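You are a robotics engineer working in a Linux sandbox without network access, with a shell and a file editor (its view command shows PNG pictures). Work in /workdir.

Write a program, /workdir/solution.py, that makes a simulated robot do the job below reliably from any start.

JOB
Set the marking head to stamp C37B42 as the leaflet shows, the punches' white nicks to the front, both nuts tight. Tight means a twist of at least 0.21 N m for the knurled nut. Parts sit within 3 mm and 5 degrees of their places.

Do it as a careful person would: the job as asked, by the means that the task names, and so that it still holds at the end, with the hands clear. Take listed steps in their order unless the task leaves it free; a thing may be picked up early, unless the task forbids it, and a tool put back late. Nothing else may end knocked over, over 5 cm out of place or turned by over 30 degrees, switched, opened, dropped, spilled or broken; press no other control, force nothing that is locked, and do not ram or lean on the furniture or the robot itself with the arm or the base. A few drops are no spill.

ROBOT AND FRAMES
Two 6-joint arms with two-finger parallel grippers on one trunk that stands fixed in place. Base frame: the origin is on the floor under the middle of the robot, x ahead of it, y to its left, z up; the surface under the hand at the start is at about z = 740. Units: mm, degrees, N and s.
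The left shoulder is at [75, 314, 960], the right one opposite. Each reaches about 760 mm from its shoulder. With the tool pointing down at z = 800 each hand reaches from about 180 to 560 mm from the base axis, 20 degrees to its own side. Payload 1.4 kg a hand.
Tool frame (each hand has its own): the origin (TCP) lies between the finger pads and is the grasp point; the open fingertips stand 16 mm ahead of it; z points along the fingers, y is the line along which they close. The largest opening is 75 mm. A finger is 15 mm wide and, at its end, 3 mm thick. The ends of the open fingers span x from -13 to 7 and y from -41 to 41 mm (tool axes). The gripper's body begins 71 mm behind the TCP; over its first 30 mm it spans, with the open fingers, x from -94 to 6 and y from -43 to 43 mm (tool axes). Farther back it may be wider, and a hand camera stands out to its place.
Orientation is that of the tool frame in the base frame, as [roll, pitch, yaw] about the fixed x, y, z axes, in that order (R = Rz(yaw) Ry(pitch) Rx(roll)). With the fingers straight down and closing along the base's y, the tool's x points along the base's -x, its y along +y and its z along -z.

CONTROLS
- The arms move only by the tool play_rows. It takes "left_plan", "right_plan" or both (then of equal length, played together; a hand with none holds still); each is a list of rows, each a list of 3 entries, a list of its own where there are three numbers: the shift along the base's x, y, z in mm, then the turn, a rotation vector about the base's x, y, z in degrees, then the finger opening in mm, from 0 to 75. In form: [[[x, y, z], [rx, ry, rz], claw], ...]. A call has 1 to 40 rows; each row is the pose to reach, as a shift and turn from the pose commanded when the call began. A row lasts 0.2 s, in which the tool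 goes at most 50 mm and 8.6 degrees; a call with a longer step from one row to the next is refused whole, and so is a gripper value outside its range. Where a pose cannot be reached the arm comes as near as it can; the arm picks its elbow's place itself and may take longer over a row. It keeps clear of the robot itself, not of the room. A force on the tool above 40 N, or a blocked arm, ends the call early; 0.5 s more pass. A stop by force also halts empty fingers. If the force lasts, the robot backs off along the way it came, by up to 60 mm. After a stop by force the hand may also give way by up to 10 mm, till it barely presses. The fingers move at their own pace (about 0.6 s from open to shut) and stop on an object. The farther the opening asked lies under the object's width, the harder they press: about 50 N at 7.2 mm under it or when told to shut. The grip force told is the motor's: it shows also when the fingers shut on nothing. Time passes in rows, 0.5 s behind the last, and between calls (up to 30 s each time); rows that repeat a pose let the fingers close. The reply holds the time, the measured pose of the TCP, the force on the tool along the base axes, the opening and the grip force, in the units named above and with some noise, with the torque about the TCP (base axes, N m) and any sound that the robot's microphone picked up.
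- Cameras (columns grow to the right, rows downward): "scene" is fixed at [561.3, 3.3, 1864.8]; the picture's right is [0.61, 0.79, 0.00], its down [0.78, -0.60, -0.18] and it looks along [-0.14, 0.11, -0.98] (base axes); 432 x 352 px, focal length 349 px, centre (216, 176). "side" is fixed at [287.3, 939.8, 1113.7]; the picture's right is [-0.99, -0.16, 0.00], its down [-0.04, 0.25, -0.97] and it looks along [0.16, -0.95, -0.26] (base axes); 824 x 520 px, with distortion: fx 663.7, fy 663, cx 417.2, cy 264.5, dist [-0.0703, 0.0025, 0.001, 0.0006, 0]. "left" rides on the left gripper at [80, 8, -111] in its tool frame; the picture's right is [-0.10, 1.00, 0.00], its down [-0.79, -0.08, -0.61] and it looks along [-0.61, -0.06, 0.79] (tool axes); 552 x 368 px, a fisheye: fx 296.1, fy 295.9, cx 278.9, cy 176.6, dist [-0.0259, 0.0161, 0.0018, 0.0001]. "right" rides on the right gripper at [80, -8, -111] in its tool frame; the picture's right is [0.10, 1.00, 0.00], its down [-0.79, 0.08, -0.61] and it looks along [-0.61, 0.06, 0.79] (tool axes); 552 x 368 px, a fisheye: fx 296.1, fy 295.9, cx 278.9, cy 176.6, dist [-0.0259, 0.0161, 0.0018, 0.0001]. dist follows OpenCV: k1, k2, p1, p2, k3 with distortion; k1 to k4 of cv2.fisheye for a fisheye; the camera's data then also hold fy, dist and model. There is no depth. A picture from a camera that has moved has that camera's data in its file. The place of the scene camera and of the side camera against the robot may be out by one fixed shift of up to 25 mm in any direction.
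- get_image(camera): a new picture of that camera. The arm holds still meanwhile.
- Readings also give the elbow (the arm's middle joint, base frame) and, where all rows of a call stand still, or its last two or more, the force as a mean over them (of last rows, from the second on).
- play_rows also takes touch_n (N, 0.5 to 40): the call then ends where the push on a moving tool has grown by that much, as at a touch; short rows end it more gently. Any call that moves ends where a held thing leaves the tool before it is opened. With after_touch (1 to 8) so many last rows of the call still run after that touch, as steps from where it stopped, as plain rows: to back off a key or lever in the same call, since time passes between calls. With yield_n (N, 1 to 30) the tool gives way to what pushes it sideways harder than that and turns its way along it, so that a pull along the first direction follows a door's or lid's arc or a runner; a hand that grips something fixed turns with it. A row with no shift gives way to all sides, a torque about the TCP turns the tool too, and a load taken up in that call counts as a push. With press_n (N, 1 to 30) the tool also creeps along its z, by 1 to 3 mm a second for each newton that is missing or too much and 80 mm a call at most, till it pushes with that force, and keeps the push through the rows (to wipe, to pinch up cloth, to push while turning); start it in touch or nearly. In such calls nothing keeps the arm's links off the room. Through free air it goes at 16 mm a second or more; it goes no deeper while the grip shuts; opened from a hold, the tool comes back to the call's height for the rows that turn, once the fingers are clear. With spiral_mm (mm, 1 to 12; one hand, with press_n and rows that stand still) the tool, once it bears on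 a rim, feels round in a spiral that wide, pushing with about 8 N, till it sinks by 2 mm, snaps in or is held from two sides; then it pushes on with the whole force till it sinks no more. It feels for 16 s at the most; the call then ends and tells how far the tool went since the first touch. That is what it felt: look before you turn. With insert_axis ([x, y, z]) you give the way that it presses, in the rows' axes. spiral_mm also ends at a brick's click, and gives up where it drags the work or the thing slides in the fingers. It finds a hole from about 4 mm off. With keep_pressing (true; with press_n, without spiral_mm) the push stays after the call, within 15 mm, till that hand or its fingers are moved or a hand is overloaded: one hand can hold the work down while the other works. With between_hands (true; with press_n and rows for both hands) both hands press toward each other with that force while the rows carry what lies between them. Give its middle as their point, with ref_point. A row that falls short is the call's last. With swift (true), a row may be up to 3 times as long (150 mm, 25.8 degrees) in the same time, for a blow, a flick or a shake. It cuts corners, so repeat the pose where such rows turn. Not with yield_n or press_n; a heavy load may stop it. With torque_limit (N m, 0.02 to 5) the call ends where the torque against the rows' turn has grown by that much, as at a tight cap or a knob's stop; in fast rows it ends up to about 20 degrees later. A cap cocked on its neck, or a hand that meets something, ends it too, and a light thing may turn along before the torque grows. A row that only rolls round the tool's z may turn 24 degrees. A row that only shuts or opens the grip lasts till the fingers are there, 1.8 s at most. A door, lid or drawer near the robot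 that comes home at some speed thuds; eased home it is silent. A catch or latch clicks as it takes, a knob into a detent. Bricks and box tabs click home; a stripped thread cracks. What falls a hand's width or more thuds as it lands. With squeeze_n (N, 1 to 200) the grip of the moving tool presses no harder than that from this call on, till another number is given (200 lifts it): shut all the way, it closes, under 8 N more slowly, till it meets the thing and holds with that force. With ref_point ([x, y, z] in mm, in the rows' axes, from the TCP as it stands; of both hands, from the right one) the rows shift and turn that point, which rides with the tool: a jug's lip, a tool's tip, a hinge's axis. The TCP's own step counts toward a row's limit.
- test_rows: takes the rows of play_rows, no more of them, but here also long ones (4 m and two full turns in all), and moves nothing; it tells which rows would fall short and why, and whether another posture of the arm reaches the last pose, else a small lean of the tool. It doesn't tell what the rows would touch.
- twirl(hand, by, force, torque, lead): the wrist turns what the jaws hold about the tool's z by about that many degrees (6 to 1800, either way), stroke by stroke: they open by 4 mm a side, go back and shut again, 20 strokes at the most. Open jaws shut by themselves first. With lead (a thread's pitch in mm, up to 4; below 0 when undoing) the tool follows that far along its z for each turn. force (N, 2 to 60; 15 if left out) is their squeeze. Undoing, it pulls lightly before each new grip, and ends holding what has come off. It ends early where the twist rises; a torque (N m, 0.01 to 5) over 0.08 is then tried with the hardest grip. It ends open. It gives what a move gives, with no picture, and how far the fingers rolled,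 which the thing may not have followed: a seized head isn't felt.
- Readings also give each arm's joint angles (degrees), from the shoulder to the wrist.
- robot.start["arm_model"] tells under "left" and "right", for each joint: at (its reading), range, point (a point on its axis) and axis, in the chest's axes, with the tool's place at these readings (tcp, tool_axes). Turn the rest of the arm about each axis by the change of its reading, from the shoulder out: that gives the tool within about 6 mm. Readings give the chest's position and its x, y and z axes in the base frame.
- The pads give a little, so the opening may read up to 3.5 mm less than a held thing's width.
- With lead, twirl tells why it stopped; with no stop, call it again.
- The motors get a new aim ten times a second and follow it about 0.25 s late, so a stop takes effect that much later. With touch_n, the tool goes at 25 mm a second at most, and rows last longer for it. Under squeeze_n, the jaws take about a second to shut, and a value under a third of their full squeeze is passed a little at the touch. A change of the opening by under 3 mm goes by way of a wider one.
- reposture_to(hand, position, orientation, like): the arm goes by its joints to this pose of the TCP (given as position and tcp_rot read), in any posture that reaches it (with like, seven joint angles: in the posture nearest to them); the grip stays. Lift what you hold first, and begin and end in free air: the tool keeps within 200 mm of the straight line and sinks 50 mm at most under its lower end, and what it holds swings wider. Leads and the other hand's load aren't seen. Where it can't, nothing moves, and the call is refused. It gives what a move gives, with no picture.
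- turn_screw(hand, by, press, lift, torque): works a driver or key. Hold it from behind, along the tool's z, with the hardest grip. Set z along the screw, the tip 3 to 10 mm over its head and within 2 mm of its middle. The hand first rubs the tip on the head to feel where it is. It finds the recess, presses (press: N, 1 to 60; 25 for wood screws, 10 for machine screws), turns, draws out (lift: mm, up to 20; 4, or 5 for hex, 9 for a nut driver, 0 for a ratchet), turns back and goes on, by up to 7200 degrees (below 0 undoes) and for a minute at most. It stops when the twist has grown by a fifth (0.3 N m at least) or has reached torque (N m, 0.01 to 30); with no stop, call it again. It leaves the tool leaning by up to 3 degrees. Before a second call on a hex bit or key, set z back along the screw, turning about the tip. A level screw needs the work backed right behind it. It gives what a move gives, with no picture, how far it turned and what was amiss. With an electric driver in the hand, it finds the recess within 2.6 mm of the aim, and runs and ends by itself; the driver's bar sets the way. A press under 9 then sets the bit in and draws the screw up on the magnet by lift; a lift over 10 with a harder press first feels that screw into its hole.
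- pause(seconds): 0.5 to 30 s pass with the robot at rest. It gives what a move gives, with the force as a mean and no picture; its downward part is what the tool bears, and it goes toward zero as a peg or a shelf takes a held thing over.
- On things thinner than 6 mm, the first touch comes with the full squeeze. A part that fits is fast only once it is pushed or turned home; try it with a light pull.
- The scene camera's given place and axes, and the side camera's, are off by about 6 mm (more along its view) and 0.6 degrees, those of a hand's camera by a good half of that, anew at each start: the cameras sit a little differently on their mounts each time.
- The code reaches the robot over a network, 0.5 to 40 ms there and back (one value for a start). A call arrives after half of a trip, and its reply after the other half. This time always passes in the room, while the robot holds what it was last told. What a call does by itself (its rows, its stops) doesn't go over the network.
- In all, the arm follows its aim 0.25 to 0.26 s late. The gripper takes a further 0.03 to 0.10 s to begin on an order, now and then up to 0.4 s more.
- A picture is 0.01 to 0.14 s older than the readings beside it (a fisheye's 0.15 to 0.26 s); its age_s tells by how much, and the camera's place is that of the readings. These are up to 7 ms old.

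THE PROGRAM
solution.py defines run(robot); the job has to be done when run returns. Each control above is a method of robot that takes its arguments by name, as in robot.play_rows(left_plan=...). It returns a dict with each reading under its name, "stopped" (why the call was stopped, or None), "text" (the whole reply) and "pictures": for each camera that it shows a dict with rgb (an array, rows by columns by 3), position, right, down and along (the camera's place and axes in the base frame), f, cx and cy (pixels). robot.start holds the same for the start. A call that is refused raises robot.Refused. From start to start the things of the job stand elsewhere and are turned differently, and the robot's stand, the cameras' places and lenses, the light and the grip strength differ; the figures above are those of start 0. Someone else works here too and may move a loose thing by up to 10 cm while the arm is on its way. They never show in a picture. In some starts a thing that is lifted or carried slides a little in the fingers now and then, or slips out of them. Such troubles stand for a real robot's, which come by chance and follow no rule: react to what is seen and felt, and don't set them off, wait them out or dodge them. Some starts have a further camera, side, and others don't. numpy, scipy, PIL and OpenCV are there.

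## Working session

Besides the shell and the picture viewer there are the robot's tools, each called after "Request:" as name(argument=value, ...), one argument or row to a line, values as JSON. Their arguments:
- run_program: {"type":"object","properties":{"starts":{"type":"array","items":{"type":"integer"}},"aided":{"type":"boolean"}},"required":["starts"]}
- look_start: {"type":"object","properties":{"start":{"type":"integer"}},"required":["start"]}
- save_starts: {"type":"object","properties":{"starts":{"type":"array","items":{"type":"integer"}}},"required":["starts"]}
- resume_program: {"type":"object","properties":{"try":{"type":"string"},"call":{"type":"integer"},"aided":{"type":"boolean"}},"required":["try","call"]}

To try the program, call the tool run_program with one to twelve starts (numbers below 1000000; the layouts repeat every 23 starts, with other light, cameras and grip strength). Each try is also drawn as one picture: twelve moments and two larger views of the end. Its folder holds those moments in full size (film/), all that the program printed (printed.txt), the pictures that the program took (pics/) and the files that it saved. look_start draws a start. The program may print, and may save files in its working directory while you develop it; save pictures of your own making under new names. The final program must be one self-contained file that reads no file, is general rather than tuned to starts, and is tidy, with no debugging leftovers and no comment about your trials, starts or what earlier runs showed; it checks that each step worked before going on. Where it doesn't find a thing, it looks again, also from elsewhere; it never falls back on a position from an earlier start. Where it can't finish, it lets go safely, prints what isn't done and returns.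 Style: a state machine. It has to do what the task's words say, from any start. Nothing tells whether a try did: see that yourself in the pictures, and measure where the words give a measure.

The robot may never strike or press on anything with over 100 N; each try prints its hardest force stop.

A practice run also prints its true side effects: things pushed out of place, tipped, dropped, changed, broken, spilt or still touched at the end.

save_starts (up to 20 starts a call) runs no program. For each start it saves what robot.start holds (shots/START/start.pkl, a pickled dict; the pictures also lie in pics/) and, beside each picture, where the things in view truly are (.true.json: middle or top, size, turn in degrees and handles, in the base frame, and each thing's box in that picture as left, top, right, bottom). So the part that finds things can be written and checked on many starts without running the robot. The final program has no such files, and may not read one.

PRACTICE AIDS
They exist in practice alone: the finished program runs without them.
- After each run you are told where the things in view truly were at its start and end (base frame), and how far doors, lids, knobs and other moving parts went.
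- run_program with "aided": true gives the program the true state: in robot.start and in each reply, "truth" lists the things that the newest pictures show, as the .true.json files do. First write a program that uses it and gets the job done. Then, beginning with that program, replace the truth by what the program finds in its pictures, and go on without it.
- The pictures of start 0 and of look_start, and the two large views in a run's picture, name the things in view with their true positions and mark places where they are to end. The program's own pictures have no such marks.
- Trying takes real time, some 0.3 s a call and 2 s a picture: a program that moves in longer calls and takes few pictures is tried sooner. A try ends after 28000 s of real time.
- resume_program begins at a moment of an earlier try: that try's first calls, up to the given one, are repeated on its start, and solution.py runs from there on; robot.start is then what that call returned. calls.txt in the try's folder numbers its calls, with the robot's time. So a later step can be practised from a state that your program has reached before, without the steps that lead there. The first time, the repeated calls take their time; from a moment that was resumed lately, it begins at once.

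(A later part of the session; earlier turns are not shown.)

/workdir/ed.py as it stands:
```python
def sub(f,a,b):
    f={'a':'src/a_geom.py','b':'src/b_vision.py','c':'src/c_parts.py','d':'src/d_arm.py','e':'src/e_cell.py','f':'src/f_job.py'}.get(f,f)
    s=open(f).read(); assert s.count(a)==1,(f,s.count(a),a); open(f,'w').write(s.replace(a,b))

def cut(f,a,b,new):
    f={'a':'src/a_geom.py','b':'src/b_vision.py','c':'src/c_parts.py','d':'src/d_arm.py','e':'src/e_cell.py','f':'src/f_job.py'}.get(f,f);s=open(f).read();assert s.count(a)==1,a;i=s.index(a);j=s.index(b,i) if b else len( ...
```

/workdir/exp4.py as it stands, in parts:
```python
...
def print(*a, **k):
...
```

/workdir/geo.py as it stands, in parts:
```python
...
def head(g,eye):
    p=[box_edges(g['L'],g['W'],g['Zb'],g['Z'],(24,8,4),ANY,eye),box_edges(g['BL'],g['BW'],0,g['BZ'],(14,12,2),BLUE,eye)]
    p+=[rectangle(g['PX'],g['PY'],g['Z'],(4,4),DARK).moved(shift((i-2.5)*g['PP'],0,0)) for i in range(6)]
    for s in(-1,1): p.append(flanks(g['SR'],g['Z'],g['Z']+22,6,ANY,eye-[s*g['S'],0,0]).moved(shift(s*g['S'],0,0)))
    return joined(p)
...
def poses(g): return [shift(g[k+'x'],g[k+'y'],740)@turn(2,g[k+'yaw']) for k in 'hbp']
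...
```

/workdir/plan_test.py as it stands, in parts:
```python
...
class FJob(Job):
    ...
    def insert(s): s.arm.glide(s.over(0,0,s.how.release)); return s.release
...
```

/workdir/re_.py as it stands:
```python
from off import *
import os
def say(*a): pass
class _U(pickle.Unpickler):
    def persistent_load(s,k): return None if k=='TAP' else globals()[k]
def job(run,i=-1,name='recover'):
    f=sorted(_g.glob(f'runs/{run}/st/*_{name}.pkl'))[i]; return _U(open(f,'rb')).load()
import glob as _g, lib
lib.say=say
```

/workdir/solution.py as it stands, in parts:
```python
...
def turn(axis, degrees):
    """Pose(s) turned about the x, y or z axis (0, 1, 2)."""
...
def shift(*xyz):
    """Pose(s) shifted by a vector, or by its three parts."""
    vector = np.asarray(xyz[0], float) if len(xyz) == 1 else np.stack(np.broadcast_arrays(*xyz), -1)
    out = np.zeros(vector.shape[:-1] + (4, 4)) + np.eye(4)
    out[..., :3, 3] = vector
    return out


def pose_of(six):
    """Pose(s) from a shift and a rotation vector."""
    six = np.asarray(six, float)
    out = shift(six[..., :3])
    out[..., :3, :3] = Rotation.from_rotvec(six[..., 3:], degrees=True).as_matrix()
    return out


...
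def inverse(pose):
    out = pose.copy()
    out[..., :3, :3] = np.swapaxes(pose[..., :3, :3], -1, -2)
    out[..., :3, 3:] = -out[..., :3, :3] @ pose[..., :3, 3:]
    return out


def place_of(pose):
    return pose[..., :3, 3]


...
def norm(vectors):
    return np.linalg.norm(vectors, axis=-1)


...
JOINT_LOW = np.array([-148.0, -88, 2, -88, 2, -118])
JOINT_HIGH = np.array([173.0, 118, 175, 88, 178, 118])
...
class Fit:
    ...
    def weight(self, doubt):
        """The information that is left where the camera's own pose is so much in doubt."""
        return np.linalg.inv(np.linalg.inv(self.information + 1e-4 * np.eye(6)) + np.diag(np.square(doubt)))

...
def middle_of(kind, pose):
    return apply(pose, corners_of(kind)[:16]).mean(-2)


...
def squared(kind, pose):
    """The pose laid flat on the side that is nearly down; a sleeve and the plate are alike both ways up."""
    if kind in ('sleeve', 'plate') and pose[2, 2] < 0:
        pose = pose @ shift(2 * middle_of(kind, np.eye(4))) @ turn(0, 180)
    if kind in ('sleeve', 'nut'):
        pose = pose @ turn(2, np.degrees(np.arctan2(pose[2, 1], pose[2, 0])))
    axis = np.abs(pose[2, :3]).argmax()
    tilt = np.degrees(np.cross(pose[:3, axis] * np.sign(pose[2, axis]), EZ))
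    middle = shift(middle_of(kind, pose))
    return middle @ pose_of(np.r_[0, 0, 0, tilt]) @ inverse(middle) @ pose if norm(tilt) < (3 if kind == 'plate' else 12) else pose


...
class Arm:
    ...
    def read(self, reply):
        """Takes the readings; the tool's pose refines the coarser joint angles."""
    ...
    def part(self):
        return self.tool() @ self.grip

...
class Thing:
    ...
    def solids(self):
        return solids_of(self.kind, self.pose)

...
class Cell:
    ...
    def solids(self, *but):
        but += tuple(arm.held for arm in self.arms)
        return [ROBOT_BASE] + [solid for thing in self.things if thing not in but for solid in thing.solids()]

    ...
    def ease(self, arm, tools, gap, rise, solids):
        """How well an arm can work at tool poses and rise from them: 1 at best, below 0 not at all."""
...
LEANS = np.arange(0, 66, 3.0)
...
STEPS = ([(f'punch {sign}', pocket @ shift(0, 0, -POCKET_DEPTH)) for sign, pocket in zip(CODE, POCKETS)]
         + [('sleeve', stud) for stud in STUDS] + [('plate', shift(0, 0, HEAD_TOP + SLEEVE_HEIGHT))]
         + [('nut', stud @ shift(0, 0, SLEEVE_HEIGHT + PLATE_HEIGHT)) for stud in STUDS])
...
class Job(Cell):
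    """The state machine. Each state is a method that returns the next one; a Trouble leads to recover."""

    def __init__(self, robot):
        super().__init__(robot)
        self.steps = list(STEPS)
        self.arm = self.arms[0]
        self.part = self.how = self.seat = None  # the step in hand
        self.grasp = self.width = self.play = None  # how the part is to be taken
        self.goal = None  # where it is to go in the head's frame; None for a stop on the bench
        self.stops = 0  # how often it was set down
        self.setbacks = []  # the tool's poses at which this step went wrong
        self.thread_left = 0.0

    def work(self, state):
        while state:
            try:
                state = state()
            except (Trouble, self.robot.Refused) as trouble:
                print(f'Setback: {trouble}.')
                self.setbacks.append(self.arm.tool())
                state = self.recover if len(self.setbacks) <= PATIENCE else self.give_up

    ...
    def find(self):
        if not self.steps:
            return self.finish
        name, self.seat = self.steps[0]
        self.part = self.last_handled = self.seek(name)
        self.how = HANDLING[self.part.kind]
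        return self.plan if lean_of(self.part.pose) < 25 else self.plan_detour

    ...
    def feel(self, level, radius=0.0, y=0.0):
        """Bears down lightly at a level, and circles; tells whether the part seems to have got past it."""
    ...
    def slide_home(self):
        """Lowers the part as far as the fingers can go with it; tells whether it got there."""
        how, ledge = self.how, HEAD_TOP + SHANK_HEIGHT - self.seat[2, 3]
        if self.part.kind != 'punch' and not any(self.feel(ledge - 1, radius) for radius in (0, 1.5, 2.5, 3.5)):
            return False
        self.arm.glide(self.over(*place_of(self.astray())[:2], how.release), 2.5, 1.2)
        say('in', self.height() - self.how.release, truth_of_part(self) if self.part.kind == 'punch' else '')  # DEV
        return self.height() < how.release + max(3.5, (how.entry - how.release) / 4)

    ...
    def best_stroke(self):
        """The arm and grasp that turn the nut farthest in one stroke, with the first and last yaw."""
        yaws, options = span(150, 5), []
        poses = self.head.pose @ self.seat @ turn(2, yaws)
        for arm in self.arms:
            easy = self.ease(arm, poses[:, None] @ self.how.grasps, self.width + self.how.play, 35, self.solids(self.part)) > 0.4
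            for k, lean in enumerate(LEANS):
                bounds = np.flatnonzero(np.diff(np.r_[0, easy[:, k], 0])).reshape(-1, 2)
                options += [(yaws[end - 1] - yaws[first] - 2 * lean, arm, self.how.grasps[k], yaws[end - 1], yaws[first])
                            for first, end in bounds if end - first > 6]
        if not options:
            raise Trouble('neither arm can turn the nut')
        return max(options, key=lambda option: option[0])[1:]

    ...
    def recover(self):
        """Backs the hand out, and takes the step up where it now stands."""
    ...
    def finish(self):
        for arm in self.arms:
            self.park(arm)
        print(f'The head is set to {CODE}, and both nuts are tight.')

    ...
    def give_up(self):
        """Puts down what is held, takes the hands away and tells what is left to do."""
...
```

Request:
run_program(
  starts=[59,60,61,62,63,64,65,66,67,68,69,55],
  aided=true,
)

```text
start 59: the program ran to its end; ended at 1110 s after 571 calls; force stops 0; side effects: none; picture: runs/028_start59/film.png
truly, at the start (base frame, mm): letter c punch middle [425.0, 166.0, 770.0], turned -70.0 degrees; figure three punch middle [459.0, 222.0, 770.0], turned -70.0 degrees; figure seven punch middle [383.0, 279.0, 770.0], turned -70.0 degrees; letter b punch middle [411.0, 204.0, 770.0], turned -70.0 degrees; figure four punch middle [473.0, 184.0, 770.0], turned -70.0 degrees; figure two punch middle [446.0, 259.0, 770.0], turned -70.0 degrees; stripper plate middle [633.0, -278.0, 758.0], turned -94.0 degrees; buffer sleeve middle [617.0, 86.0, 748.0], turned -8.0 degrees; buffer sleeve middle [434.0, -208.0, 748.0], turned -83.0 degrees; knurled nut middle [494.0, -235.0, 747.0], turned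 162.0 degrees; knurled nut middle [605.0, -443.0, 747.0], turned 21.0 degrees; figure one punch middle [432.0, 297.0, 770.0], turned -70.0 degrees; figure eight punch middle [397.0, 241.0, 770.0], turned -70.0 degrees; type block middle [435.0, 213.0, 750.0], turned -70.0 degrees; letter h punch middle [438.0, 128.0, 770.0], turned -70.0 degrees; figure five punch middle [487.0, 147.0, 770.0], turned -70.0 degrees
truly, at the end (base frame, mm): letter c punch middle [505.0, -99.0, 808.0], turned -90.0 degrees; figure three punch middle [505.0, -79.0, 808.0], turned -90.0 degrees; figure seven punch middle [505.0, -59.0, 808.0], turned -90.0 degrees; letter b punch middle [505.0, -40.0, 808.0], turned -90.0 degrees; figure four punch middle [505.0, -20.0, 808.0], turned -90.0 degrees; figure two punch middle [505.0, -1.0, 808.0], turned -90.0 degrees; stripper plate middle [505.0, -51.0, 826.0], turned -90.0 degrees; buffer sleeve middle [504.0, 32.0, 814.0], turned 35.0 degrees; buffer sleeve middle [504.0, -132.0, 814.0], turned -103.0 degrees; knurled nut middle [505.0, 32.0, 837.0], turned -165.0 degrees; knurled nut middle [505.0, -132.0, 837.0], turned 53.0 degrees; figure eight punch middle [397.0, 241.0, 770.0], turned -70.0 degrees; figure one punch middle [432.0, 297.0, 770.0], turned -70.0 degrees; type block middle [435.0, 213.0, 750.0], turned -70.0 degrees; letter h punch middle [438.0, 128.0, 770.0], turned -70.0 degrees; figure five punch middle [487.0, 147.0, 770.0], turned -70.0 degrees
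The head is set to C37B42, and both nuts are tight.

start 60: the program ran to its end; ended at 1217 s after 632 calls; force stops 0; side effects: none; picture: runs/028_start60/film.png
truly, at the start (base frame, mm): letter c punch middle [460.0, 181.0, 770.0], turned -101.0 degrees; figure three punch middle [519.0, 211.0, 770.0], turned -101.0 degrees; figure seven punch middle [483.0, 299.0, 770.0], turned -101.0 degrees; letter b punch middle [468.0, 221.0, 770.0], turned -101.0 degrees; figure four punch middle [511.0, 171.0, 770.0], turned -101.0 degrees; figure two punch middle [527.0, 250.0, 770.0], turned -101.0 degrees; stripper plate middle [605.0, -273.0, 758.0], turned -108.0 degrees; buffer sleeve middle [408.0, -374.0, 748.0], turned 134.0 degrees; buffer sleeve middle [412.0, -37.0, 748.0], turned -108.0 degrees; knurled nut middle [416.0, -236.0, 747.0], turned -61.0 degrees; knurled nut middle [541.0, -437.0, 747.0], turned -130.0 degrees; figure eight punch middle [476.0, 260.0, 770.0], turned -101.0 degrees; figure one punch middle [534.0, 289.0, 770.0], turned -101.0 degrees; type block middle [493.0, 216.0, 750.0], turned -101.0 degrees; letter h punch middle [453.0, 142.0, 770.0], turned -101.0 degrees
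truly, at the end (base frame, mm): letter c punch middle [505.0, -49.0, 808.0], turned -90.0 degrees; figure three punch middle [505.0, -29.0, 808.0], turned -90.0 degrees; figure seven punch middle [505.0, -9.0, 808.0], turned -90.0 degrees; letter b punch middle [505.0, 10.0, 808.0], turned -90.0 degrees; figure four punch middle [505.0, 29.0, 808.0], turned -90.0 degrees; figure two punch middle [505.0, 49.0, 808.0], turned -90.0 degrees; stripper plate middle [505.0, -1.0, 826.0], turned -90.0 degrees; buffer sleeve middle [504.0, -81.0, 814.0], turned 146.0 degrees; buffer sleeve middle [506.0, 82.0, 814.0], turned -77.0 degrees; knurled nut middle [505.0, 82.0, 837.0], turned -24.0 degrees; knurled nut middle [505.0, -82.0, 837.0], turned -75.0 degrees; figure eight punch middle [475.0, 260.0, 770.0], turned -101.0 degrees; figure one punch middle [534.0, 289.0, 770.0], turned -101.0 degrees; letter h punch middle [452.0, 142.0, 770.0], turned -101.0 degrees; type block middle [493.0, 216.0, 750.0], turned -101.0 degrees; figure five punch middle [504.0, 132.0, 770.0], turned -101.0 degrees
The head is set to C37B42, and both nuts are tight.
The head is set to C37B42, and both nuts are tight.

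start 61: the program ran to its end; ended at 1153 s after 602 calls; force stops 0; side effects: none; picture: runs/028_start61/film.png
truly, at the start (base frame, mm): letter c punch middle [447.0, 233.0, 770.0], turned -120.0 degrees; figure three punch middle [512.0, 242.0, 770.0], turned -120.0 degrees; figure seven punch middle [507.0, 337.0, 770.0], turned -120.0 degrees; letter b punch middle [467.0, 268.0, 770.0], turned -120.0 degrees; figure four punch middle [492.0, 207.0, 770.0], turned -120.0 degrees; figure two punch middle [532.0, 277.0, 770.0], turned -120.0 degrees; stripper plate middle [606.0, -159.0, 758.0], turned -100.0 degrees; buffer sleeve middle [431.0, 104.0, 748.0], turned 168.0 degrees; buffer sleeve middle [461.0, -361.0, 748.0], turned -96.0 degrees; knurled nut middle [561.0, -331.0, 747.0], turned 23.0 degrees; knurled nut middle [588.0, -454.0, 747.0], turned 139.0 degrees; figure eight punch middle [487.0, 303.0, 770.0], turned -120.0 degrees; letter h punch middle [427.0, 199.0, 770.0], turned -120.0 degrees; plate rest middle [606.0, -159.0, 747.0], turned -100.0 degrees; type block middle [489.0, 255.0, 750.0], turned -120.0 degrees; figure one punch middle [552.0, 311.0, 770.0], turned -120.0 degrees
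truly, at the end (base frame, mm): letter c punch middle [505.0, -49.0, 808.0], turned -90.0 degrees; figure three punch middle [505.0, -29.0, 808.0], turned -90.0 degrees; figure seven punch middle [505.0, -9.0, 808.0], turned -90.0 degrees; letter b punch middle [505.0, 10.0, 808.0], turned -90.0 degrees; figure four punch middle [505.0, 30.0, 808.0], turned -90.0 degrees; figure two punch middle [505.0, 49.0, 808.0], turned -90.0 degrees; stripper plate middle [506.0, -1.0, 826.0], turned -90.0 degrees; buffer sleeve middle [504.0, 82.0, 814.0], turned -165.0 degrees; buffer sleeve middle [505.0, -82.0, 814.0], turned -81.0 degrees; knurled nut middle [505.0, 82.0, 837.0], turned 97.0 degrees; knurled nut middle [505.0, -82.0, 837.0], turned -167.0 degrees; letter h punch middle [426.0, 199.0, 770.0], turned -120.0 degrees; figure eight punch middle [486.0, 303.0, 770.0], turned -120.0 degrees; type block middle [489.0, 255.0, 750.0], turned -120.0 degrees; figure five punch middle [472.0, 173.0, 770.0], turned -120.0 degrees; figure one punch middle [551.0, 311.0, 770.0], turned -120.0 degrees
The head is set to C37B42, and both nuts are tight.

start 62: the program ran to its end; ended at 1149 s after 599 calls; force stops 0; side effects: none; picture: runs/028_start62/film.png
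truly, at the start (base frame, mm): letter c punch middle [416.0, 171.0, 770.0], turned -88.0 degrees; figure three punch middle [467.0, 212.0, 770.0], turned -88.0 degrees; figure seven punch middle [412.0, 291.0, 770.0], turned -88.0 degrees; letter b punch middle [415.0, 211.0, 770.0], turned -88.0 degrees; figure four punch middle [468.0, 172.0, 770.0], turned -88.0 degrees; figure two punch middle [466.0, 252.0, 770.0], turned -88.0 degrees; stripper plate middle [584.0, -285.0, 758.0], turned -93.0 degrees; buffer sleeve middle [364.0, 40.0, 748.0], turned 45.0 degrees; buffer sleeve middle [614.0, 24.0, 748.0], turned 21.0 degrees; knurled nut middle [448.0, -328.0, 747.0], turned -75.0 degrees; knurled nut middle [479.0, -244.0, 747.0], turned -124.0 degrees; letter h punch middle [417.0, 131.0, 770.0], turned -88.0 degrees; figure eight punch middle [414.0, 251.0, 770.0], turned -88.0 degrees; figure one punch middle [464.0, 292.0, 770.0], turned -88.0 degrees; figure five punch middle [469.0, 132.0, 770.0], turned -88.0 degrees; plate rest middle [584.0, -285.0, 747.0], turned -93.0 degrees
truly, at the end (base frame, mm): letter c punch middle [505.0, -49.0, 808.0], turned -90.0 degrees; figure three punch middle [505.0, -29.0, 808.0], turned -90.0 degrees; figure seven punch middle [505.0, -9.0, 808.0], turned -90.0 degrees; letter b punch middle [505.0, 10.0, 808.0], turned -90.0 degrees; figure four punch middle [505.0, 30.0, 808.0], turned -90.0 degrees; figure two punch middle [505.0, 49.0, 808.0], turned -90.0 degrees; stripper plate middle [504.0, -1.0, 826.0], turned -90.0 degrees; buffer sleeve middle [504.0, 83.0, 814.0], turned 90.0 degrees; buffer sleeve middle [505.0, -82.0, 814.0], turned 0.0 degrees; knurled nut middle [505.0, -82.0, 837.0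], turned -41.0 degrees; knurled nut middle [505.0, 82.0, 837.0], turned -49.0 degrees; figure eight punch middle [413.0, 251.0, 770.0], turned -88.0 degrees; figure one punch middle [464.0, 292.0, 770.0], turned -88.0 degrees; type block middle [441.0, 211.0, 750.0], turned -88.0 degrees; letter h punch middle [417.0, 131.0, 770.0], turned -88.0 degrees; figure five punch middle [469.0, 132.0, 770.0], turned -88.0 degrees
The head is set to C37B42, and both nuts are tight.

start 63: the program ran to its end; ended at 1304 s after 701 calls; force stops 0; side effects: none; picture: runs/028_start63/film.png
truly, at the start (base frame, mm): letter c punch middle [455.0, 245.0, 770.0], turned -119.0 degrees; figure three punch middle [520.0, 255.0, 770.0], turned -119.0 degrees; figure seven punch middle [514.0, 350.0, 770.0], turned -119.0 degrees; letter b punch middle [474.0, 280.0, 770.0], turned -119.0 degrees; figure four punch middle [500.0, 220.0, 770.0], turned -119.0 degrees; figure two punch middle [539.0, 290.0, 770.0], turned -119.0 degrees; stripper plate middle [587.0, -186.0, 758.0], turned -83.0 degrees; buffer sleeve middle [654.0, -38.0, 748.0], turned -122.0 degrees; buffer sleeve middle [570.0, -338.0, 748.0], turned 3.0 degrees; knurled nut middle [491.0, -302.0, 747.0], turned -98.0 degrees; knurled nut middle [420.0, -259.0, 747.0], turned 51.0 degrees; figure eight punch middle [494.0, 315.0, 770.0], turned -119.0 degrees; letter h punch middle [435.0, 211.0, 770.0], turned -119.0 degrees; type block middle [497.0, 267.0, 750.0], turned -119.0 degrees; figure one punch middle [559.0, 324.0, 770.0], turned -119.0 degrees; figure five punch middle [480.0, 185.0, 770.0], turned -119.0 degrees
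truly, at the end (base frame, mm): letter c punch middle [505.0, -49.0, 808.0], turned -90.0 degrees; figure three punch middle [505.0, -29.0, 808.0], turned -90.0 degrees; figure seven punch middle [505.0, -9.0, 808.0], turned -90.0 degrees; letter b punch middle [505.0, 10.0, 808.0], turned -90.0 degrees; figure four punch middle [505.0, 29.0, 808.0], turned -90.0 degrees; figure two punch middle [505.0, 49.0, 808.0], turned -91.0 degrees; stripper plate middle [505.0, -1.0, 826.0], turned -90.0 degrees; buffer sleeve middle [505.0, 82.0, 814.0], turned -79.0 degrees; buffer sleeve middle [506.0, -82.0, 814.0], turned 46.0 degrees; knurled nut middle [505.0, -82.0, 837.0], turned -66.0 degrees; knurled nut middle [505.0, 82.0, 837.0], turned 21.0 degrees; letter h punch middle [435.0, 211.0, 770.0], turned -119.0 degrees; figure eight punch middle [494.0, 315.0, 770.0], turned -119.0 degrees; type block middle [497.0, 267.0, 750.0], turned -119.0 degrees; figure five punch middle [480.0, 185.0, 770.0], turned -119.0 degrees; figure one punch middle [559.0, 324.0, 770.0], turned -119.0 degrees
The head is set to C37B42, and both nuts are tight.
The head is set to C37B42, and both nuts are tight.

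start 64: the program ran to its end; ended at 1119 s after 578 calls; force stops 0; side effects: none; picture: runs/028_start64/film.png
truly, at the start (base frame, mm): letter c punch middle [515.0, 340.0, 770.0], turned -124.0 degrees; figure three punch middle [580.0, 344.0, 770.0], turned -124.0 degrees; figure seven punch middle [582.0, 439.0, 770.0], turned -124.0 degrees; letter b punch middle [537.0, 373.0, 770.0], turned -124.0 degrees; figure four punch middle [558.0, 310.0, 770.0], turned -124.0 degrees; figure two punch middle [603.0, 377.0, 770.0], turned -124.0 degrees; stripper plate middle [634.0, -139.0, 758.0], turned -72.0 degrees; buffer sleeve middle [503.0, -61.0, 748.0], turned 139.0 degrees; buffer sleeve middle [442.0, -41.0, 748.0], turned 30.0 degrees; knurled nut middle [457.0, -155.0, 747.0], turned 160.0 degrees; knurled nut middle [538.0, -253.0, 747.0], turned -96.0 degrees; letter h punch middle [493.0, 306.0, 770.0], turned -124.0 degrees; figure eight punch middle [560.0, 406.0, 770.0], turned -124.0 degrees; type block middle [559.0, 358.0, 750.0], turned -124.0 degrees; figure five punch middle [536.0, 277.0, 770.0], turned -124.0 degrees
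truly, at the end (base frame, mm): letter c punch middle [505.0, 51.0, 808.0], turned -90.0 degrees; figure three punch middle [505.0, 71.0, 808.0], turned -90.0 degrees; figure seven punch middle [505.0, 91.0, 808.0], turned -90.0 degrees; letter b punch middle [505.0, 110.0, 808.0], turned -90.0 degrees; figure four punch middle [505.0, 130.0, 808.0], turned -90.0 degrees; figure two punch middle [505.0, 149.0, 808.0], turned -90.0 degrees; stripper plate middle [505.0, 99.0, 826.0], turned -90.0 degrees; buffer sleeve middle [505.0, 18.0, 814.0], turned 150.0 degrees; buffer sleeve middle [504.0, 182.0, 814.0], turned 68.0 degrees; knurled nut middle [505.0, 182.0, 837.0], turned -168.0 degrees; knurled nut middle [505.0, 18.0, 837.0], turned -69.0 degrees; letter h punch middle [492.0, 306.0, 770.0], turned -124.0 degrees; figure five punch middle [536.0, 277.0, 770.0], turned -124.0 degrees; figure eight punch middle [560.0, 406.0, 770.0], turned -124.0 degrees; type block middle [559.0, 358.0, 750.0], turned -124.0 degrees
The head is set to C37B42, and both nuts are tight.

start 65: the program ran to its end; ended at 1317 s after 697 calls; force stops 0; side effects: none; picture: runs/028_start65/film.png
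truly, at the start (base frame, mm): letter c punch middle [508.0, 177.0, 770.0], turned -58.0 degrees; figure three punch middle [531.0, 239.0, 770.0], turned -58.0 degrees; figure seven punch middle [444.0, 279.0, 770.0], turned -58.0 degrees; letter b punch middle [487.0, 211.0, 770.0], turned -58.0 degrees; figure four punch middle [552.0, 205.0, 770.0], turned -58.0 degrees; figure two punch middle [510.0, 273.0, 770.0], turned -58.0 degrees; stripper plate middle [667.0, -276.0, 758.0], turned -81.0 degrees; buffer sleeve middle [658.0, -16.0, 748.0], turned -164.0 degrees; buffer sleeve middle [392.0, -67.0, 748.0], turned 9.0 degrees; knurled nut middle [548.0, -257.0, 747.0], turned -107.0 degrees; knurled nut middle [534.0, -386.0, 747.0], turned -44.0 degrees; figure one punch middle [489.0, 307.0, 770.0], turned -58.0 degrees; figure eight punch middle [466.0, 245.0, 770.0], turned -58.0 degrees; type block middle [509.0, 225.0, 750.0], turned -58.0 degrees
truly, at the end (base frame, mm): letter c punch middle [555.0, -49.0, 808.0], turned -90.0 degrees; figure three punch middle [555.0, -29.0, 808.0], turned -90.0 degrees; figure seven punch middle [555.0, -10.0, 808.0], turned -90.0 degrees; letter b punch middle [555.0, 10.0, 808.0], turned -89.0 degrees; figure four punch middle [555.0, 30.0, 808.0], turned -90.0 degrees; figure two punch middle [555.0, 49.0, 808.0], turned -90.0 degrees; stripper plate middle [555.0, -1.0, 826.0], turned -90.0 degrees; buffer sleeve middle [555.0, 82.0, 814.0], turned -154.0 degrees; buffer sleeve middle [554.0, -82.0, 814.0], turned -2.0 degrees; knurled nut middle [555.0, 82.0, 837.0], turned -44.0 degrees; knurled nut middle [555.0, -82.0, 837.0], turned -12.0 degrees; figure one punch middle [488.0, 307.0, 770.0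], turned -58.0 degrees; figure eight punch middle [465.0, 245.0, 770.0], turned -58.0 degrees; type block middle [509.0, 225.0, 750.0], turned -58.0 degrees
The head is set to C37B42, and both nuts are tight.

start 66: the program ran to its end; ended at 1528 s after 809 calls; force stops 0; side effects: none; picture: runs/028_start66/film.png
truly, at the start (base frame, mm): letter c punch middle [388.0, 239.0, 770.0], turned -115.0 degrees; figure three punch middle [452.0, 253.0, 770.0], turned -115.0 degrees; figure seven punch middle [438.0, 348.0, 770.0], turned -115.0 degrees; letter b punch middle [405.0, 275.0, 770.0], turned -115.0 degrees; figure four punch middle [435.0, 217.0, 770.0], turned -115.0 degrees; figure two punch middle [469.0, 289.0, 770.0], turned -115.0 degrees; stripper plate middle [589.0, -219.0, 758.0], turned -101.0 degrees; buffer sleeve middle [406.0, 60.0, 748.0], turned -142.0 degrees; buffer sleeve middle [551.0, -359.0, 748.0], turned 6.0 degrees; knurled nut middle [503.0, -219.0, 747.0], turned -62.0 degrees; knurled nut middle [362.0, -306.0, 747.0], turned 80.0 degrees; letter h punch middle [371.0, 202.0, 770.0], turned -115.0 degrees; figure five punch middle [418.0, 181.0, 770.0], turned -115.0 degrees; type block middle [428.0, 264.0, 750.0], turned -115.0 degrees; figure eight punch middle [421.0, 311.0, 770.0], turned -115.0 degrees; figure one punch middle [485.0, 326.0, 770.0], turned -115.0 degrees
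truly, at the end (base frame, mm): letter c punch middle [505.0, -49.0, 808.0], turned -90.0 degrees; figure three punch middle [505.0, -29.0, 808.0], turned -90.0 degrees; figure seven punch middle [505.0, -9.0, 808.0], turned -90.0 degrees; letter b punch middle [505.0, 10.0, 808.0], turned -90.0 degrees; figure four punch middle [505.0, 30.0, 808.0], turned -90.0 degrees; figure two punch middle [505.0, 49.0, 808.0], turned -90.0 degrees; stripper plate middle [505.0, -1.0, 826.0], turned -90.0 degrees; buffer sleeve middle [504.0, 82.0, 814.0], turned -107.0 degrees; buffer sleeve middle [505.0, -82.0, 814.0], turned 19.0 degrees; knurled nut middle [505.0, -82.0, 837.0], turned -35.0 degrees; knurled nut middle [505.0, 82.0, 837.0], turned 134.0 degrees; figure eight punch middle [421.0, 311.0, 770.0], turned -115.0 degrees; letter h punch middle [371.0, 202.0, 770.0], turned -115.0 degrees; type block middle [428.0, 264.0, 750.0], turned -115.0 degrees; figure one punch middle [485.0, 326.0, 770.0], turned -115.0 degrees; figure five punch middle [418.0, 181.0, 770.0], turned -115.0 degrees
The head is set to C37B42, and both nuts are tight.
The head is set to C37B42, and both nuts are tight.

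start 67: the program ran to its end; ended at 1370 s after 759 calls; force stops 0; side effects: none; picture: runs/028_start67/film.png
truly, at the start (base frame, mm): letter c punch middle [464.0, 233.0, 770.0], turned -93.0 degrees; figure three punch middle [519.0, 270.0, 770.0], turned -93.0 degrees; figure seven punch middle [472.0, 353.0, 770.0], turned -93.0 degrees; letter b punch middle [467.0, 273.0, 770.0], turned -93.0 degrees; figure four punch middle [516.0, 230.0, 770.0], turned -93.0 degrees; figure two punch middle [521.0, 310.0, 770.0], turned -93.0 degrees; stripper plate middle [611.0, -247.0, 758.0], turned -67.0 degrees; buffer sleeve middle [673.0, 35.0, 748.0], turned 177.0 degrees; buffer sleeve middle [517.0, -409.0, 748.0], turned -2.0 degrees; knurled nut middle [478.0, -290.0, 747.0], turned -64.0 degrees; knurled nut middle [491.0, -233.0, 747.0], turned -104.0 degrees; figure eight punch middle [469.0, 313.0, 770.0], turned -93.0 degrees; figure one punch middle [523.0, 350.0, 770.0], turned -93.0 degrees; type block middle [493.0, 272.0, 750.0], turned -93.0 degrees; letter h punch middle [462.0, 193.0, 770.0], turned -93.0 degrees; figure five punch middle [514.0, 190.0, 770.0], turned -93.0 degrees
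truly, at the end (base frame, mm): letter c punch middle [505.0, -49.0, 808.0], turned -90.0 degrees; figure three punch middle [505.0, -29.0, 808.0], turned -90.0 degrees; figure seven punch middle [505.0, -10.0, 808.0], turned -90.0 degrees; letter b punch middle [505.0, 10.0, 808.0], turned -90.0 degrees; figure four punch middle [505.0, 30.0, 808.0], turned -90.0 degrees; figure two punch middle [505.0, 49.0, 808.0], turned -90.0 degrees; stripper plate middle [505.0, -1.0, 826.0], turned -91.0 degrees; buffer sleeve middle [505.0, 82.0, 814.0], turned -129.0 degrees; buffer sleeve middle [505.0, -82.0, 814.0], turned 23.0 degrees; knurled nut middle [505.0, 82.0, 837.0], turned 9.0 degrees; knurled nut middle [505.0, -82.0, 837.0], turned -77.0 degrees; figure eight punch middle [469.0, 313.0, 770.0], turned -93.0 degrees; letter h punch middle [462.0, 193.0, 770.0], turned -93.0 degrees; figure one punch middle [523.0, 350.0, 770.0], turned -93.0 degrees; type block middle [493.0, 272.0, 750.0], turned -93.0 degrees; figure five punch middle [514.0, 190.0, 770.0], turned -93.0 degrees
The head is set to C37B42, and both nuts are tight.

start 68: the program ran to its end; ended at 1206 s after 643 calls; force stops 0; side effects: none; picture: runs/028_start68/film.png
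truly, at the start (base frame, mm): letter c punch middle [527.0, 73.0, 770.0], turned -63.0 degrees; figure three punch middle [555.0, 132.0, 770.0], turned -63.0 degrees; figure seven punch middle [473.0, 180.0, 770.0], turned -63.0 degrees; letter b punch middle [509.0, 109.0, 770.0], turned -63.0 degrees; figure four punch middle [573.0, 96.0, 770.0], turned -63.0 degrees; figure two punch middle [537.0, 168.0, 770.0], turned -63.0 degrees; stripper plate middle [680.0, -288.0, 758.0], turned -78.0 degrees; buffer sleeve middle [332.0, -356.0, 748.0], turned 150.0 degrees; buffer sleeve middle [537.0, -244.0, 748.0], turned 140.0 degrees; knurled nut middle [492.0, -303.0, 747.0], turned 25.0 degrees; knurled nut middle [562.0, -501.0, 747.0], turned -65.0 degrees; figure one punch middle [519.0, 204.0, 770.0], turned -63.0 degrees; figure eight punch middle [491.0, 144.0, 770.0], turned -63.0 degrees
truly, at the end (base frame, mm): letter c punch middle [555.0, -149.0, 808.0], turned -90.0 degrees; figure three punch middle [555.0, -129.0, 808.0], turned -90.0 degrees; figure seven punch middle [555.0, -110.0, 808.0], turned -90.0 degrees; letter b punch middle [555.0, -90.0, 808.0], turned -90.0 degrees; figure four punch middle [555.0, -70.0, 808.0], turned -90.0 degrees; figure two punch middle [555.0, -51.0, 808.0], turned -90.0 degrees; stripper plate middle [555.0, -101.0, 826.0], turned -90.0 degrees; buffer sleeve middle [555.0, -182.0, 814.0], turned -159.0 degrees; buffer sleeve middle [555.0, -18.0, 814.0], turned 130.0 degrees; knurled nut middle [555.0, -18.0, 837.0], turned 48.0 degrees; knurled nut middle [555.0, -182.0, 837.0], turned -28.0 degrees; figure one punch middle [519.0, 203.0, 770.0], turned -63.0 degrees; figure eight punch middle [490.0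, 144.0, 770.0], turned -63.0 degrees
The head is set to C37B42, and both nuts are tight.

start 69: the program ran to its end; ended at 1311 s after 650 calls; force stops 0; side effects: none; picture: runs/028_start69/film.png
truly, at the start (base frame, mm): letter c punch middle [440.0, 279.0, 770.0], turned -78.0 degrees; figure three punch middle [483.0, 329.0, 770.0], turned -78.0 degrees; figure seven punch middle [416.0, 397.0, 770.0], turned -78.0 degrees; letter b punch middle [432.0, 319.0, 770.0], turned -78.0 degrees; figure four punch middle [491.0, 290.0, 770.0], turned -78.0 degrees; figure two punch middle [475.0, 368.0, 770.0], turned -78.0 degrees; stripper plate middle [611.0, -155.0, 758.0], turned -75.0 degrees; buffer sleeve middle [689.0, 67.0, 748.0], turned -163.0 degrees; buffer sleeve middle [600.0, 47.0, 748.0], turned 27.0 degrees; knurled nut middle [520.0, -105.0, 747.0], turned 92.0 degrees; knurled nut middle [492.0, -273.0, 747.0], turned -55.0 degrees; figure eight punch middle [424.0, 358.0, 770.0], turned -78.0 degrees; figure one punch middle [467.0, 407.0, 770.0], turned -78.0 degrees; type block middle [458.0, 324.0, 750.0], turned -78.0 degrees; letter h punch middle [448.0, 240.0, 770.0], turned -78.0 degrees; figure five punch middle [499.0, 251.0, 770.0], turned -78.0 degrees
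truly, at the end (base frame, mm): letter c punch middle [505.0, 51.0, 808.0], turned -90.0 degrees; figure three punch middle [505.0, 71.0, 808.0], turned -90.0 degrees; figure seven punch middle [505.0, 90.0, 808.0], turned -90.0 degrees; letter b punch middle [505.0, 110.0, 808.0], turned -90.0 degrees; figure four punch middle [505.0, 130.0, 808.0], turned -90.0 degrees; figure two punch middle [505.0, 149.0, 808.0], turned -90.0 degrees; stripper plate middle [505.0, 99.0, 826.0], turned -90.0 degrees; buffer sleeve middle [504.0, 182.0, 814.0], turned -132.0 degrees; buffer sleeve middle [505.0, 18.0, 814.0], turned 36.0 degrees; knurled nut middle [505.0, 182.0, 837.0], turned 121.0 degrees; knurled nut middle [505.0, 18.0, 837.0], turned -18.0 degrees; figure eight punch middle [424.0, 358.0, 770.0], turned -78.0 degrees; figure one punch middle [466.0, 407.0, 770.0], turned -78.0 degrees; type block middle [457.0, 324.0, 750.0], turned -78.0 degrees; letter h punch middle [448.0, 240.0, 770.0], turned -78.0 degrees; figure five punch middle [499.0, 251.0, 770.0], turned -78.0 degrees
The head is set to C37B42, and both nuts are tight.
The head is set to C37B42, and both nuts are tight.

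start 55: the program ran to its end; ended at 1219 s after 624 calls; force stops 0; side effects: none; picture: runs/028_start55/film.png
truly, at the start (base frame, mm): letter c punch middle [464.0, 218.0, 770.0], turned -54.0 degrees; figure three punch middle [483.0, 281.0, 770.0], turned -54.0 degrees; figure seven punch middle [394.0, 316.0, 770.0], turned -54.0 degrees; letter b punch middle [440.0, 251.0, 770.0], turned -54.0 degrees; figure four punch middle [506.0, 248.0, 770.0], turned -54.0 degrees; figure two punch middle [459.0, 313.0, 770.0], turned -54.0 degrees; stripper plate middle [600.0, -235.0, 758.0], turned -96.0 degrees; buffer sleeve middle [643.0, -61.0, 748.0], turned -61.0 degrees; buffer sleeve middle [708.0, -144.0, 748.0], turned 12.0 degrees; knurled nut middle [358.0, -72.0, 747.0], turned 89.0 degrees; knurled nut middle [399.0, -301.0, 747.0], turned 77.0 degrees; figure one punch middle [436.0, 346.0, 770.0], turned -54.0 degrees; figure eight punch middle [417.0, 283.0, 770.0], turned -54.0 degrees; type block middle [461.0, 266.0, 750.0], turned -54.0 degrees; plate rest middle [600.0, -235.0, 747.0], turned -96.0 degrees; letter h punch middle [487.0, 186.0, 770.0], turned -54.0 degrees
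truly, at the end (base frame, mm): letter c punch middle [505.0, 1.0, 808.0], turned -90.0 degrees; figure three punch middle [505.0, 21.0, 808.0], turned -90.0 degrees; figure seven punch middle [505.0, 41.0, 808.0], turned -90.0 degrees; letter b punch middle [505.0, 60.0, 808.0], turned -90.0 degrees; figure four punch middle [505.0, 80.0, 808.0], turned -90.0 degrees; figure two punch middle [505.0, 99.0, 808.0], turned -91.0 degrees; stripper plate middle [505.0, 49.0, 826.0], turned -90.0 degrees; buffer sleeve middle [505.0, -32.0, 814.0], turned -48.0 degrees; buffer sleeve middle [505.0, 132.0, 814.0], turned 111.0 degrees; knurled nut middle [505.0, 132.0, 837.0], turned 128.0 degrees; knurled nut middle [505.0, -32.0, 837.0], turned 107.0 degrees; figure eight punch middle [417.0, 283.0, 770.0], turned -54.0 degrees; figure one punch middle [436.0, 346.0, 770.0], turned -54.0 degrees; type block middle [461.0, 266.0, 750.0], turned -54.0 degrees; letter h punch middle [487.0, 186.0, 770.0], turned -54.0 degrees; figure five punch middle [529.0, 216.0, 770.0], turned -54.0 degrees
The head is set to C37B42, and both nuts are tight.
```

```bash
cd /workdir; grep -E "PRINT Setback|CRASH" runs/028_*/dev.txt | cut -c10-150; for s in 60 66; do awk '/RETRY/{n++} n>=1' runs/028_start$s/dev.txt | grep -E "RETRY|twist" | cut -c1-80; done; grep -h twist runs/028_*/dev.txt | awk '$5>=0.42{printf "%s/%s/%s ",$5,$6,$8}'; echo; for s in 63 65 67; do echo $s; awk '$3=="plan"{printf "\n%s%s:",$4,$5} $3=="feel"{printf " r%s=%s",$4,$13} $3=="in"{printf " in%s",$4} $3=="pull"{printf " pull%s,%s",$4,$5}' runs/028_start$s/dev.txt | awk 'length>48'; done
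```

```text
start55/dev.txt:184 310s PRINT Setback: the sleeve is not where it was.
start66/dev.txt:164 278s PRINT Setback: the left arm stopped: stopped in row 10 (left hand): the held thing left the tool; the commanded pose
start66/dev.txt:406 812s PRINT Setback: the nut is not where it was.
start67/dev.txt:307 586s PRINT Setback: the nut is not where it was.
609 1168s RETRY [-82.0 0 89.9] [-22.0 -73.0]
617 1184s twist 41.6 0.36 0.36 27.0 -0.01 [-22.0 -73.0]
618 1185s twist 39.4 0.49 0.61 27.0 -0.02 [-23.0 -73.0]
620 1189s RETRY [82.0 0 89.9] [-24.0 -73.0]
628 1207s twist 101.6 0.36 0.4 28.8 -0.01 [-24.0 -73.0]
629 1208s twist 99.4 0.48 0.54 28.8 -0.02 [-24.0 -75.0]
784 1478s RETRY [-82.0 0 89.9] [-35.0 134.0]
791 1491s twist 66.6 0.22 0.27 27.0 -0.01 [-35.0 134.0]
792 1492s twist 63.9 0.44 0.56 27.0 -0.02 [-35.0 134.0]
794 1496s RETRY [82.0 0 89.9] [-35.0 134.0]
805 1518s twist 121.6 0.27 0.38 27.0 -0.05 [-35.0 134.0]
806 1518s twist 119.1 0.49 0.63 27.0 -0.06 [-35.0 134.0]
0.42/0.64/0.17 0.49/0.46/0.22 0.46/0.42/0.35 0.57/0.57/0.16 0.47/0.44/0.14 0.47/0.54/-0.02 0.49/0.61/-0.02 0.48/0.54/-0.02 0.42/0.55/0.17 0.49/0.62/0.1 0.49/0.58/0.19 0.5/0.54/0.3 0.42/0.45/-0.01 0.44/0.4/-0.04 0.42/0.43/-0.33 0.5/0.52/-0.03 0.45/0.59/0.27 0.48/0.42/0.19 0.42/0.62/0.19 0.53/0.66/0.18 0.48/0.67/0.13 0.51/0.62/0.17 0.46/0.42/0.25 0.44/0.56/-0.02 0.49/0.63/-0.06 0.45/0.62/0.16 0.42/0.5/0.37 0.5/0.54/0.37 0.45/0.49/0.33 0.48/0.71/0.12 0.51/0.64/0.29 0.44/0.36/0.27 0.46/0.48/-0.03 0.44/0.44/-0.02 
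63
65
67
plateright: r0=5.6 r0=2.5 r1.5=2.6 r2.5=2.8 r3.5=3.0 r0=6.1 r0=0.42 r1.5=5.9 in-0.67
```

```bash
cd /workdir && python - <<'E'
from ed import *
sub('f',"self.feel(ledge - 1, radius)","self.feel(ledge, radius)")
E
cat > final.py <<'E'
import glob,re,ast
parts=[''.join(l for l in open(f) if not l.rstrip().endswith('# DEV')).strip('\n') for f in sorted(glob.glob('/workdir/src/*.py'))]
s='\n\n\n'.join(parts)+'\n'
open('/workdir/solution.py','w').write(s)
t=ast.parse(s)
names=re.findall(r'[A-Za-z_]\w*',s)
defs=[n.name for n in ast.walk(t) if isinstance(n,(ast.FunctionDef,ast.ClassDef))]+[n.id for n in ast.walk(t) if isinstance(n,ast.Name) and isinstance(n.ctx,ast.Store)]+[n.attr for n in ast.walk(t) if isinstance(n,ast.Attribute) and isinstance(n.ctx,ast.Store)]
print('once:',sorted({d for d in defs if names.count(d)==1}))
import builtins
known=set(defs)|set(dir(builtins))|{a.arg for n in ast.walk(t) if isinstance(n,ast.arguments) for a in n.args+[n.vararg]*(n.vararg is not None)}|{'np','cv2','functools','itertools','Rotation','least_squares','linear_sum_assignment'}
print('unknown:',{n.id for n in ast.walk(t) if isinstance(n,ast.Name)}-known)
for i,l in enumerate(s.splitlines()):
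    if len(l)>120: print(i+1,l)
print(len(s.splitlines()),'lines')
E
python final.py
```

```text
once: ['__getitem__', '__len__', 'run']
unknown: {'trouble'}
388         """A row for each visible edge point: how a nudge shifts it, the found edge's offset and contrast, its weight."""
430                 near = np.exp(-0.5 * (cv2.distanceTransform(np.uint8(~chosen), cv2.DIST_L2, 3).clip(0, 9 * blur) / blur) ** 2)
607     return middle @ pose_of(np.r_[0, 0, 0, tilt]) @ inverse(middle) @ pose if norm(tilt) < (3 if kind == 'plate' else 12) else pose
948         return np.minimum(np.minimum(q - JOINT_LOW, JOINT_HIGH - q).min(-1), (q[..., 2] - 19) / 2.5 + np.minimum(spare, 0))
955             self.read(self.robot.reposture_to(hand=self.hand, position=place_of(pose).tolist(), orientation=angles.tolist(),
1694         along = shift(middle_of(self.part.kind, poses)) @ turn(2, np.degrees(np.arctan2(poses[:, 1, 2], poses[:, 0, 2])))
1699         """Where the held part can be set down: upright and facing the robot, or else so that it can be stood up next."""
1906             easy = self.ease(arm, poses[:, None] @ self.how.grasps, self.width + self.how.play, 35, self.solids(self.part)) > 0.4
1909                 options += [(yaws[end - 1] - yaws[first] - 2 * lean, arm, self.how.grasps[k], yaws[end - 1], yaws[first])
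1994         actions = [self.unload] + [functools.partial(act, arm) for arm in self.arms for act in (self.back_out, self.park)]
2005 lines
```

```bash
cd /workdir && python - <<'E'
from ed import *
sub('b','"""A row for each visible edge point: how a nudge shifts it, the found edge\'s offset and contrast, its weight."""','"""For each visible edge point: how a nudge shifts it, the found edge\'s offset and contrast, its weight."""')
sub('b','''                near = np.exp(-0.5 * (cv2.distanceTransform(np.uint8(~chosen), cv2.DIST_L2, 3).clip(0, 9 * blur) / blur) ** 2)
''','''                distance = cv2.distanceTransform(np.uint8(~chosen), cv2.DIST_L2, 3).clip(0, 9 * blur)
                near = np.exp(-0.5 * (distance / blur) ** 2)
''')
sub('c','''    middle = shift(middle_of(kind, pose))
    return middle @ pose_of(np.r_[0, 0, 0, tilt]) @ inverse(middle) @ pose if norm(tilt) < (3 if kind == 'plate' else 12) else pose
''','''    if norm(tilt) > (3 if kind == 'plate' else 12):
        return pose
    middle = shift(middle_of(kind, pose))
    return middle @ pose_of(np.r_[0, 0, 0, tilt]) @ inverse(middle) @ pose
''')
sub('d','''        return np.minimum(np.minimum(q - JOINT_LOW, JOINT_HIGH - q).min(-1), (q[..., 2] - 19) / 2.5 + np.minimum(spare, 0))
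''','''        elbow = (q[..., 2] - 19) / 2.5 + np.minimum(spare, 0)
        return np.minimum(np.minimum(q - JOINT_LOW, JOINT_HIGH - q).min(-1), elbow)
''')
sub('d','''            self.read(self.robot.reposture_to(hand=self.hand, position=place_of(pose).tolist(), orientation=angles.tolist(),
                                              like=np.insert(self.q, 2, 0).tolist()))
''','''            self.read(self.robot.reposture_to(hand=self.hand, position=place_of(pose).tolist(),
                                              orientation=angles.tolist(), like=np.insert(self.q, 2, 0).tolist()))
''')
sub('f','''        along = shift(middle_of(self.part.kind, poses)) @ turn(2, np.degrees(np.arctan2(poses[:, 1, 2], poses[:, 0, 2])))
''','''        heading = np.degrees(np.arctan2(poses[:, 1, 2], poses[:, 0, 2]))
        along = shift(middle_of(self.part.kind, poses)) @ turn(2, heading)
''')
sub('f','"""Where the held part can be set down: upright and facing the robot, or else so that it can be stood up next."""','"""Where to set the held part down: upright and facing the robot, or else so that it can be stood up next."""')
sub('f','''        poses = self.head.pose @ self.seat @ turn(2, yaws)
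        for arm in self.arms:
            easy = self.ease(arm, poses[:, None] @ self.how.grasps, self.width + self.how.play, 35, self.solids(self.part)) > 0.4
            for k, lean in enumerate(LEANS):
                bounds = np.flatnonzero(np.diff(np.r_[0, easy[:, k], 0])).reshape(-1, 2)
                options += [(yaws[end - 1] - yaws[first] - 2 * lean, arm, self.how.grasps[k], yaws[end - 1], yaws[first])
                            for first, end in bounds if end - first > 6]
''','''        tools = self.head.pose @ self.seat @ turn(2, yaws)[:, None] @ self.how.grasps
        for arm in self.arms:
            easy = self.ease(arm, tools, self.width + self.how.play, 35, self.solids(self.part)) > 0.4
            for k, lean in enumerate(LEANS):
                bounds = np.flatnonzero(np.diff(np.r_[0, easy[:, k], 0])).reshape(-1, 2)
                options += [(high - low - 2 * lean, arm, self.how.grasps[k], high, low)
                            for low, high in yaws[bounds - [0, 1]] if high - low >= 30]
''')
sub('f','''        actions = [self.unload] + [functools.partial(act, arm) for arm in self.arms for act in (self.back_out, self.park)]
        for action in actions:
            try:
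                action()
            except (Trouble, self.robot.Refused) as trouble:
''','''        retreat = [functools.partial(move, arm) for arm in self.arms for move in (self.back_out, self.park)]
        for action in [self.unload] + retreat:
            try:
                action()
            except self.mishaps as trouble:
''')
sub('f','''            except (Trouble, self.robot.Refused) as trouble:
                print(f'Setback: {trouble}.')
                self.setbacks''','''            except self.mishaps as trouble:
                print(f'Setback: {trouble}.')
                self.setbacks''')
sub('f','''        self.steps = list(STEPS)
''','''        self.mishaps = Trouble, robot.Refused, ValueError  # the last: a fit with nothing to go on
        self.steps = list(STEPS)
''')
sub('f','''    """The state machine. Each state is a method that returns the next one; a Trouble leads to recover."""
''','''    """The state machine. Each state is a method that returns the next one.

    survey > read_punches > find > plan > take > bring > insert > release > fasten > check or screw > tick_off > find,
    and at last finish. A part that one grasp cannot bring home goes plan_detour > take > put_aside > find.
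    A mishap in any state leads to recover, and too many of them in one step to give_up.
    """
''')
E
python final.py && python -c "import solution" && cp solution.py clean_029.py && cp -r src src_029 && grep -n -i -E "say\(|TAP|FITS|truth|open\(|pickle" solution.py; timeout 100 python -u plan_test.py 22 23
```

```text
once: ['__getitem__', '__len__', 'run']
unknown: {'trouble'}
2016 lines
5:(class Job) fetches and fits each part in the leaflet's order and checks each step.
449:        """Tries the model at each nudge of pose, fits it from the likeliest ones and gives the best fit."""
455:        fits = []
458:            fits.append(self.fit(model, poses[best], spread, solids, (2 * blur + 1, 4, 3, 2)))
460:        most = max(fit.count for fit in fits)
461:        return max(fits, key=judge or (lambda fit: fit.share * (fit.count / (most + 1)) ** 0.3))
465:    """Fits a model to several views, each of which may be a little out. Hidden edges count a little against it."""
467:    fits = [view.fit(model, pose, (1, 1, 1, 0.5, 0.5, 0.5), solids, (3, 2)) for view in views]
468:    count, whole = sum(fit.count for fit in fits), sum(len(model(view.eye(pose))) for view in views)
469:    return Fit(pose, sum(fit.share * fit.count for fit in fits) / (0.8 * count + 0.2 * whole), count)
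802:    fits = [fit_together(views, punch_with_nick, pose @ flip, solids)
804:    merits = np.array([fit.share for fit in fits])
805:    for k, fit in enumerate(fits):
809:    best = fits[merits.argmax()]
810:    rivals = [norm(between(best.pose, fit.pose)[3:]) > 45 for fit in fits]
1384:        fits = [fit_together(views, model, pose, solids) for _, pose in guesses[:40]]
1385:        fits = sorted((fit for fit in fits if not self.taken(part, fit.pose)), key=lambda fit: -fit.share)
1386:        if not fits or fits[0].share < 0.5:
1388:        fit, lead = fits[0], 1.0
1390:            poses = [fit.pose for k, fit in enumerate(fits)
1391:                     if all(norm(between(fit.pose, other.pose)) > 8 for other in fits[:k])]
1448:        def misfits(x):
1460:        x = least_squares(misfits, x, max_nfev=25, ftol=1e-4).x
22  C:r36 3:r51 7:r45 B:r39 4:r48 2:l45 sl:r18 sl:r36 pl:r45 nu:r21[r140] nu:r30[r100]  11
```

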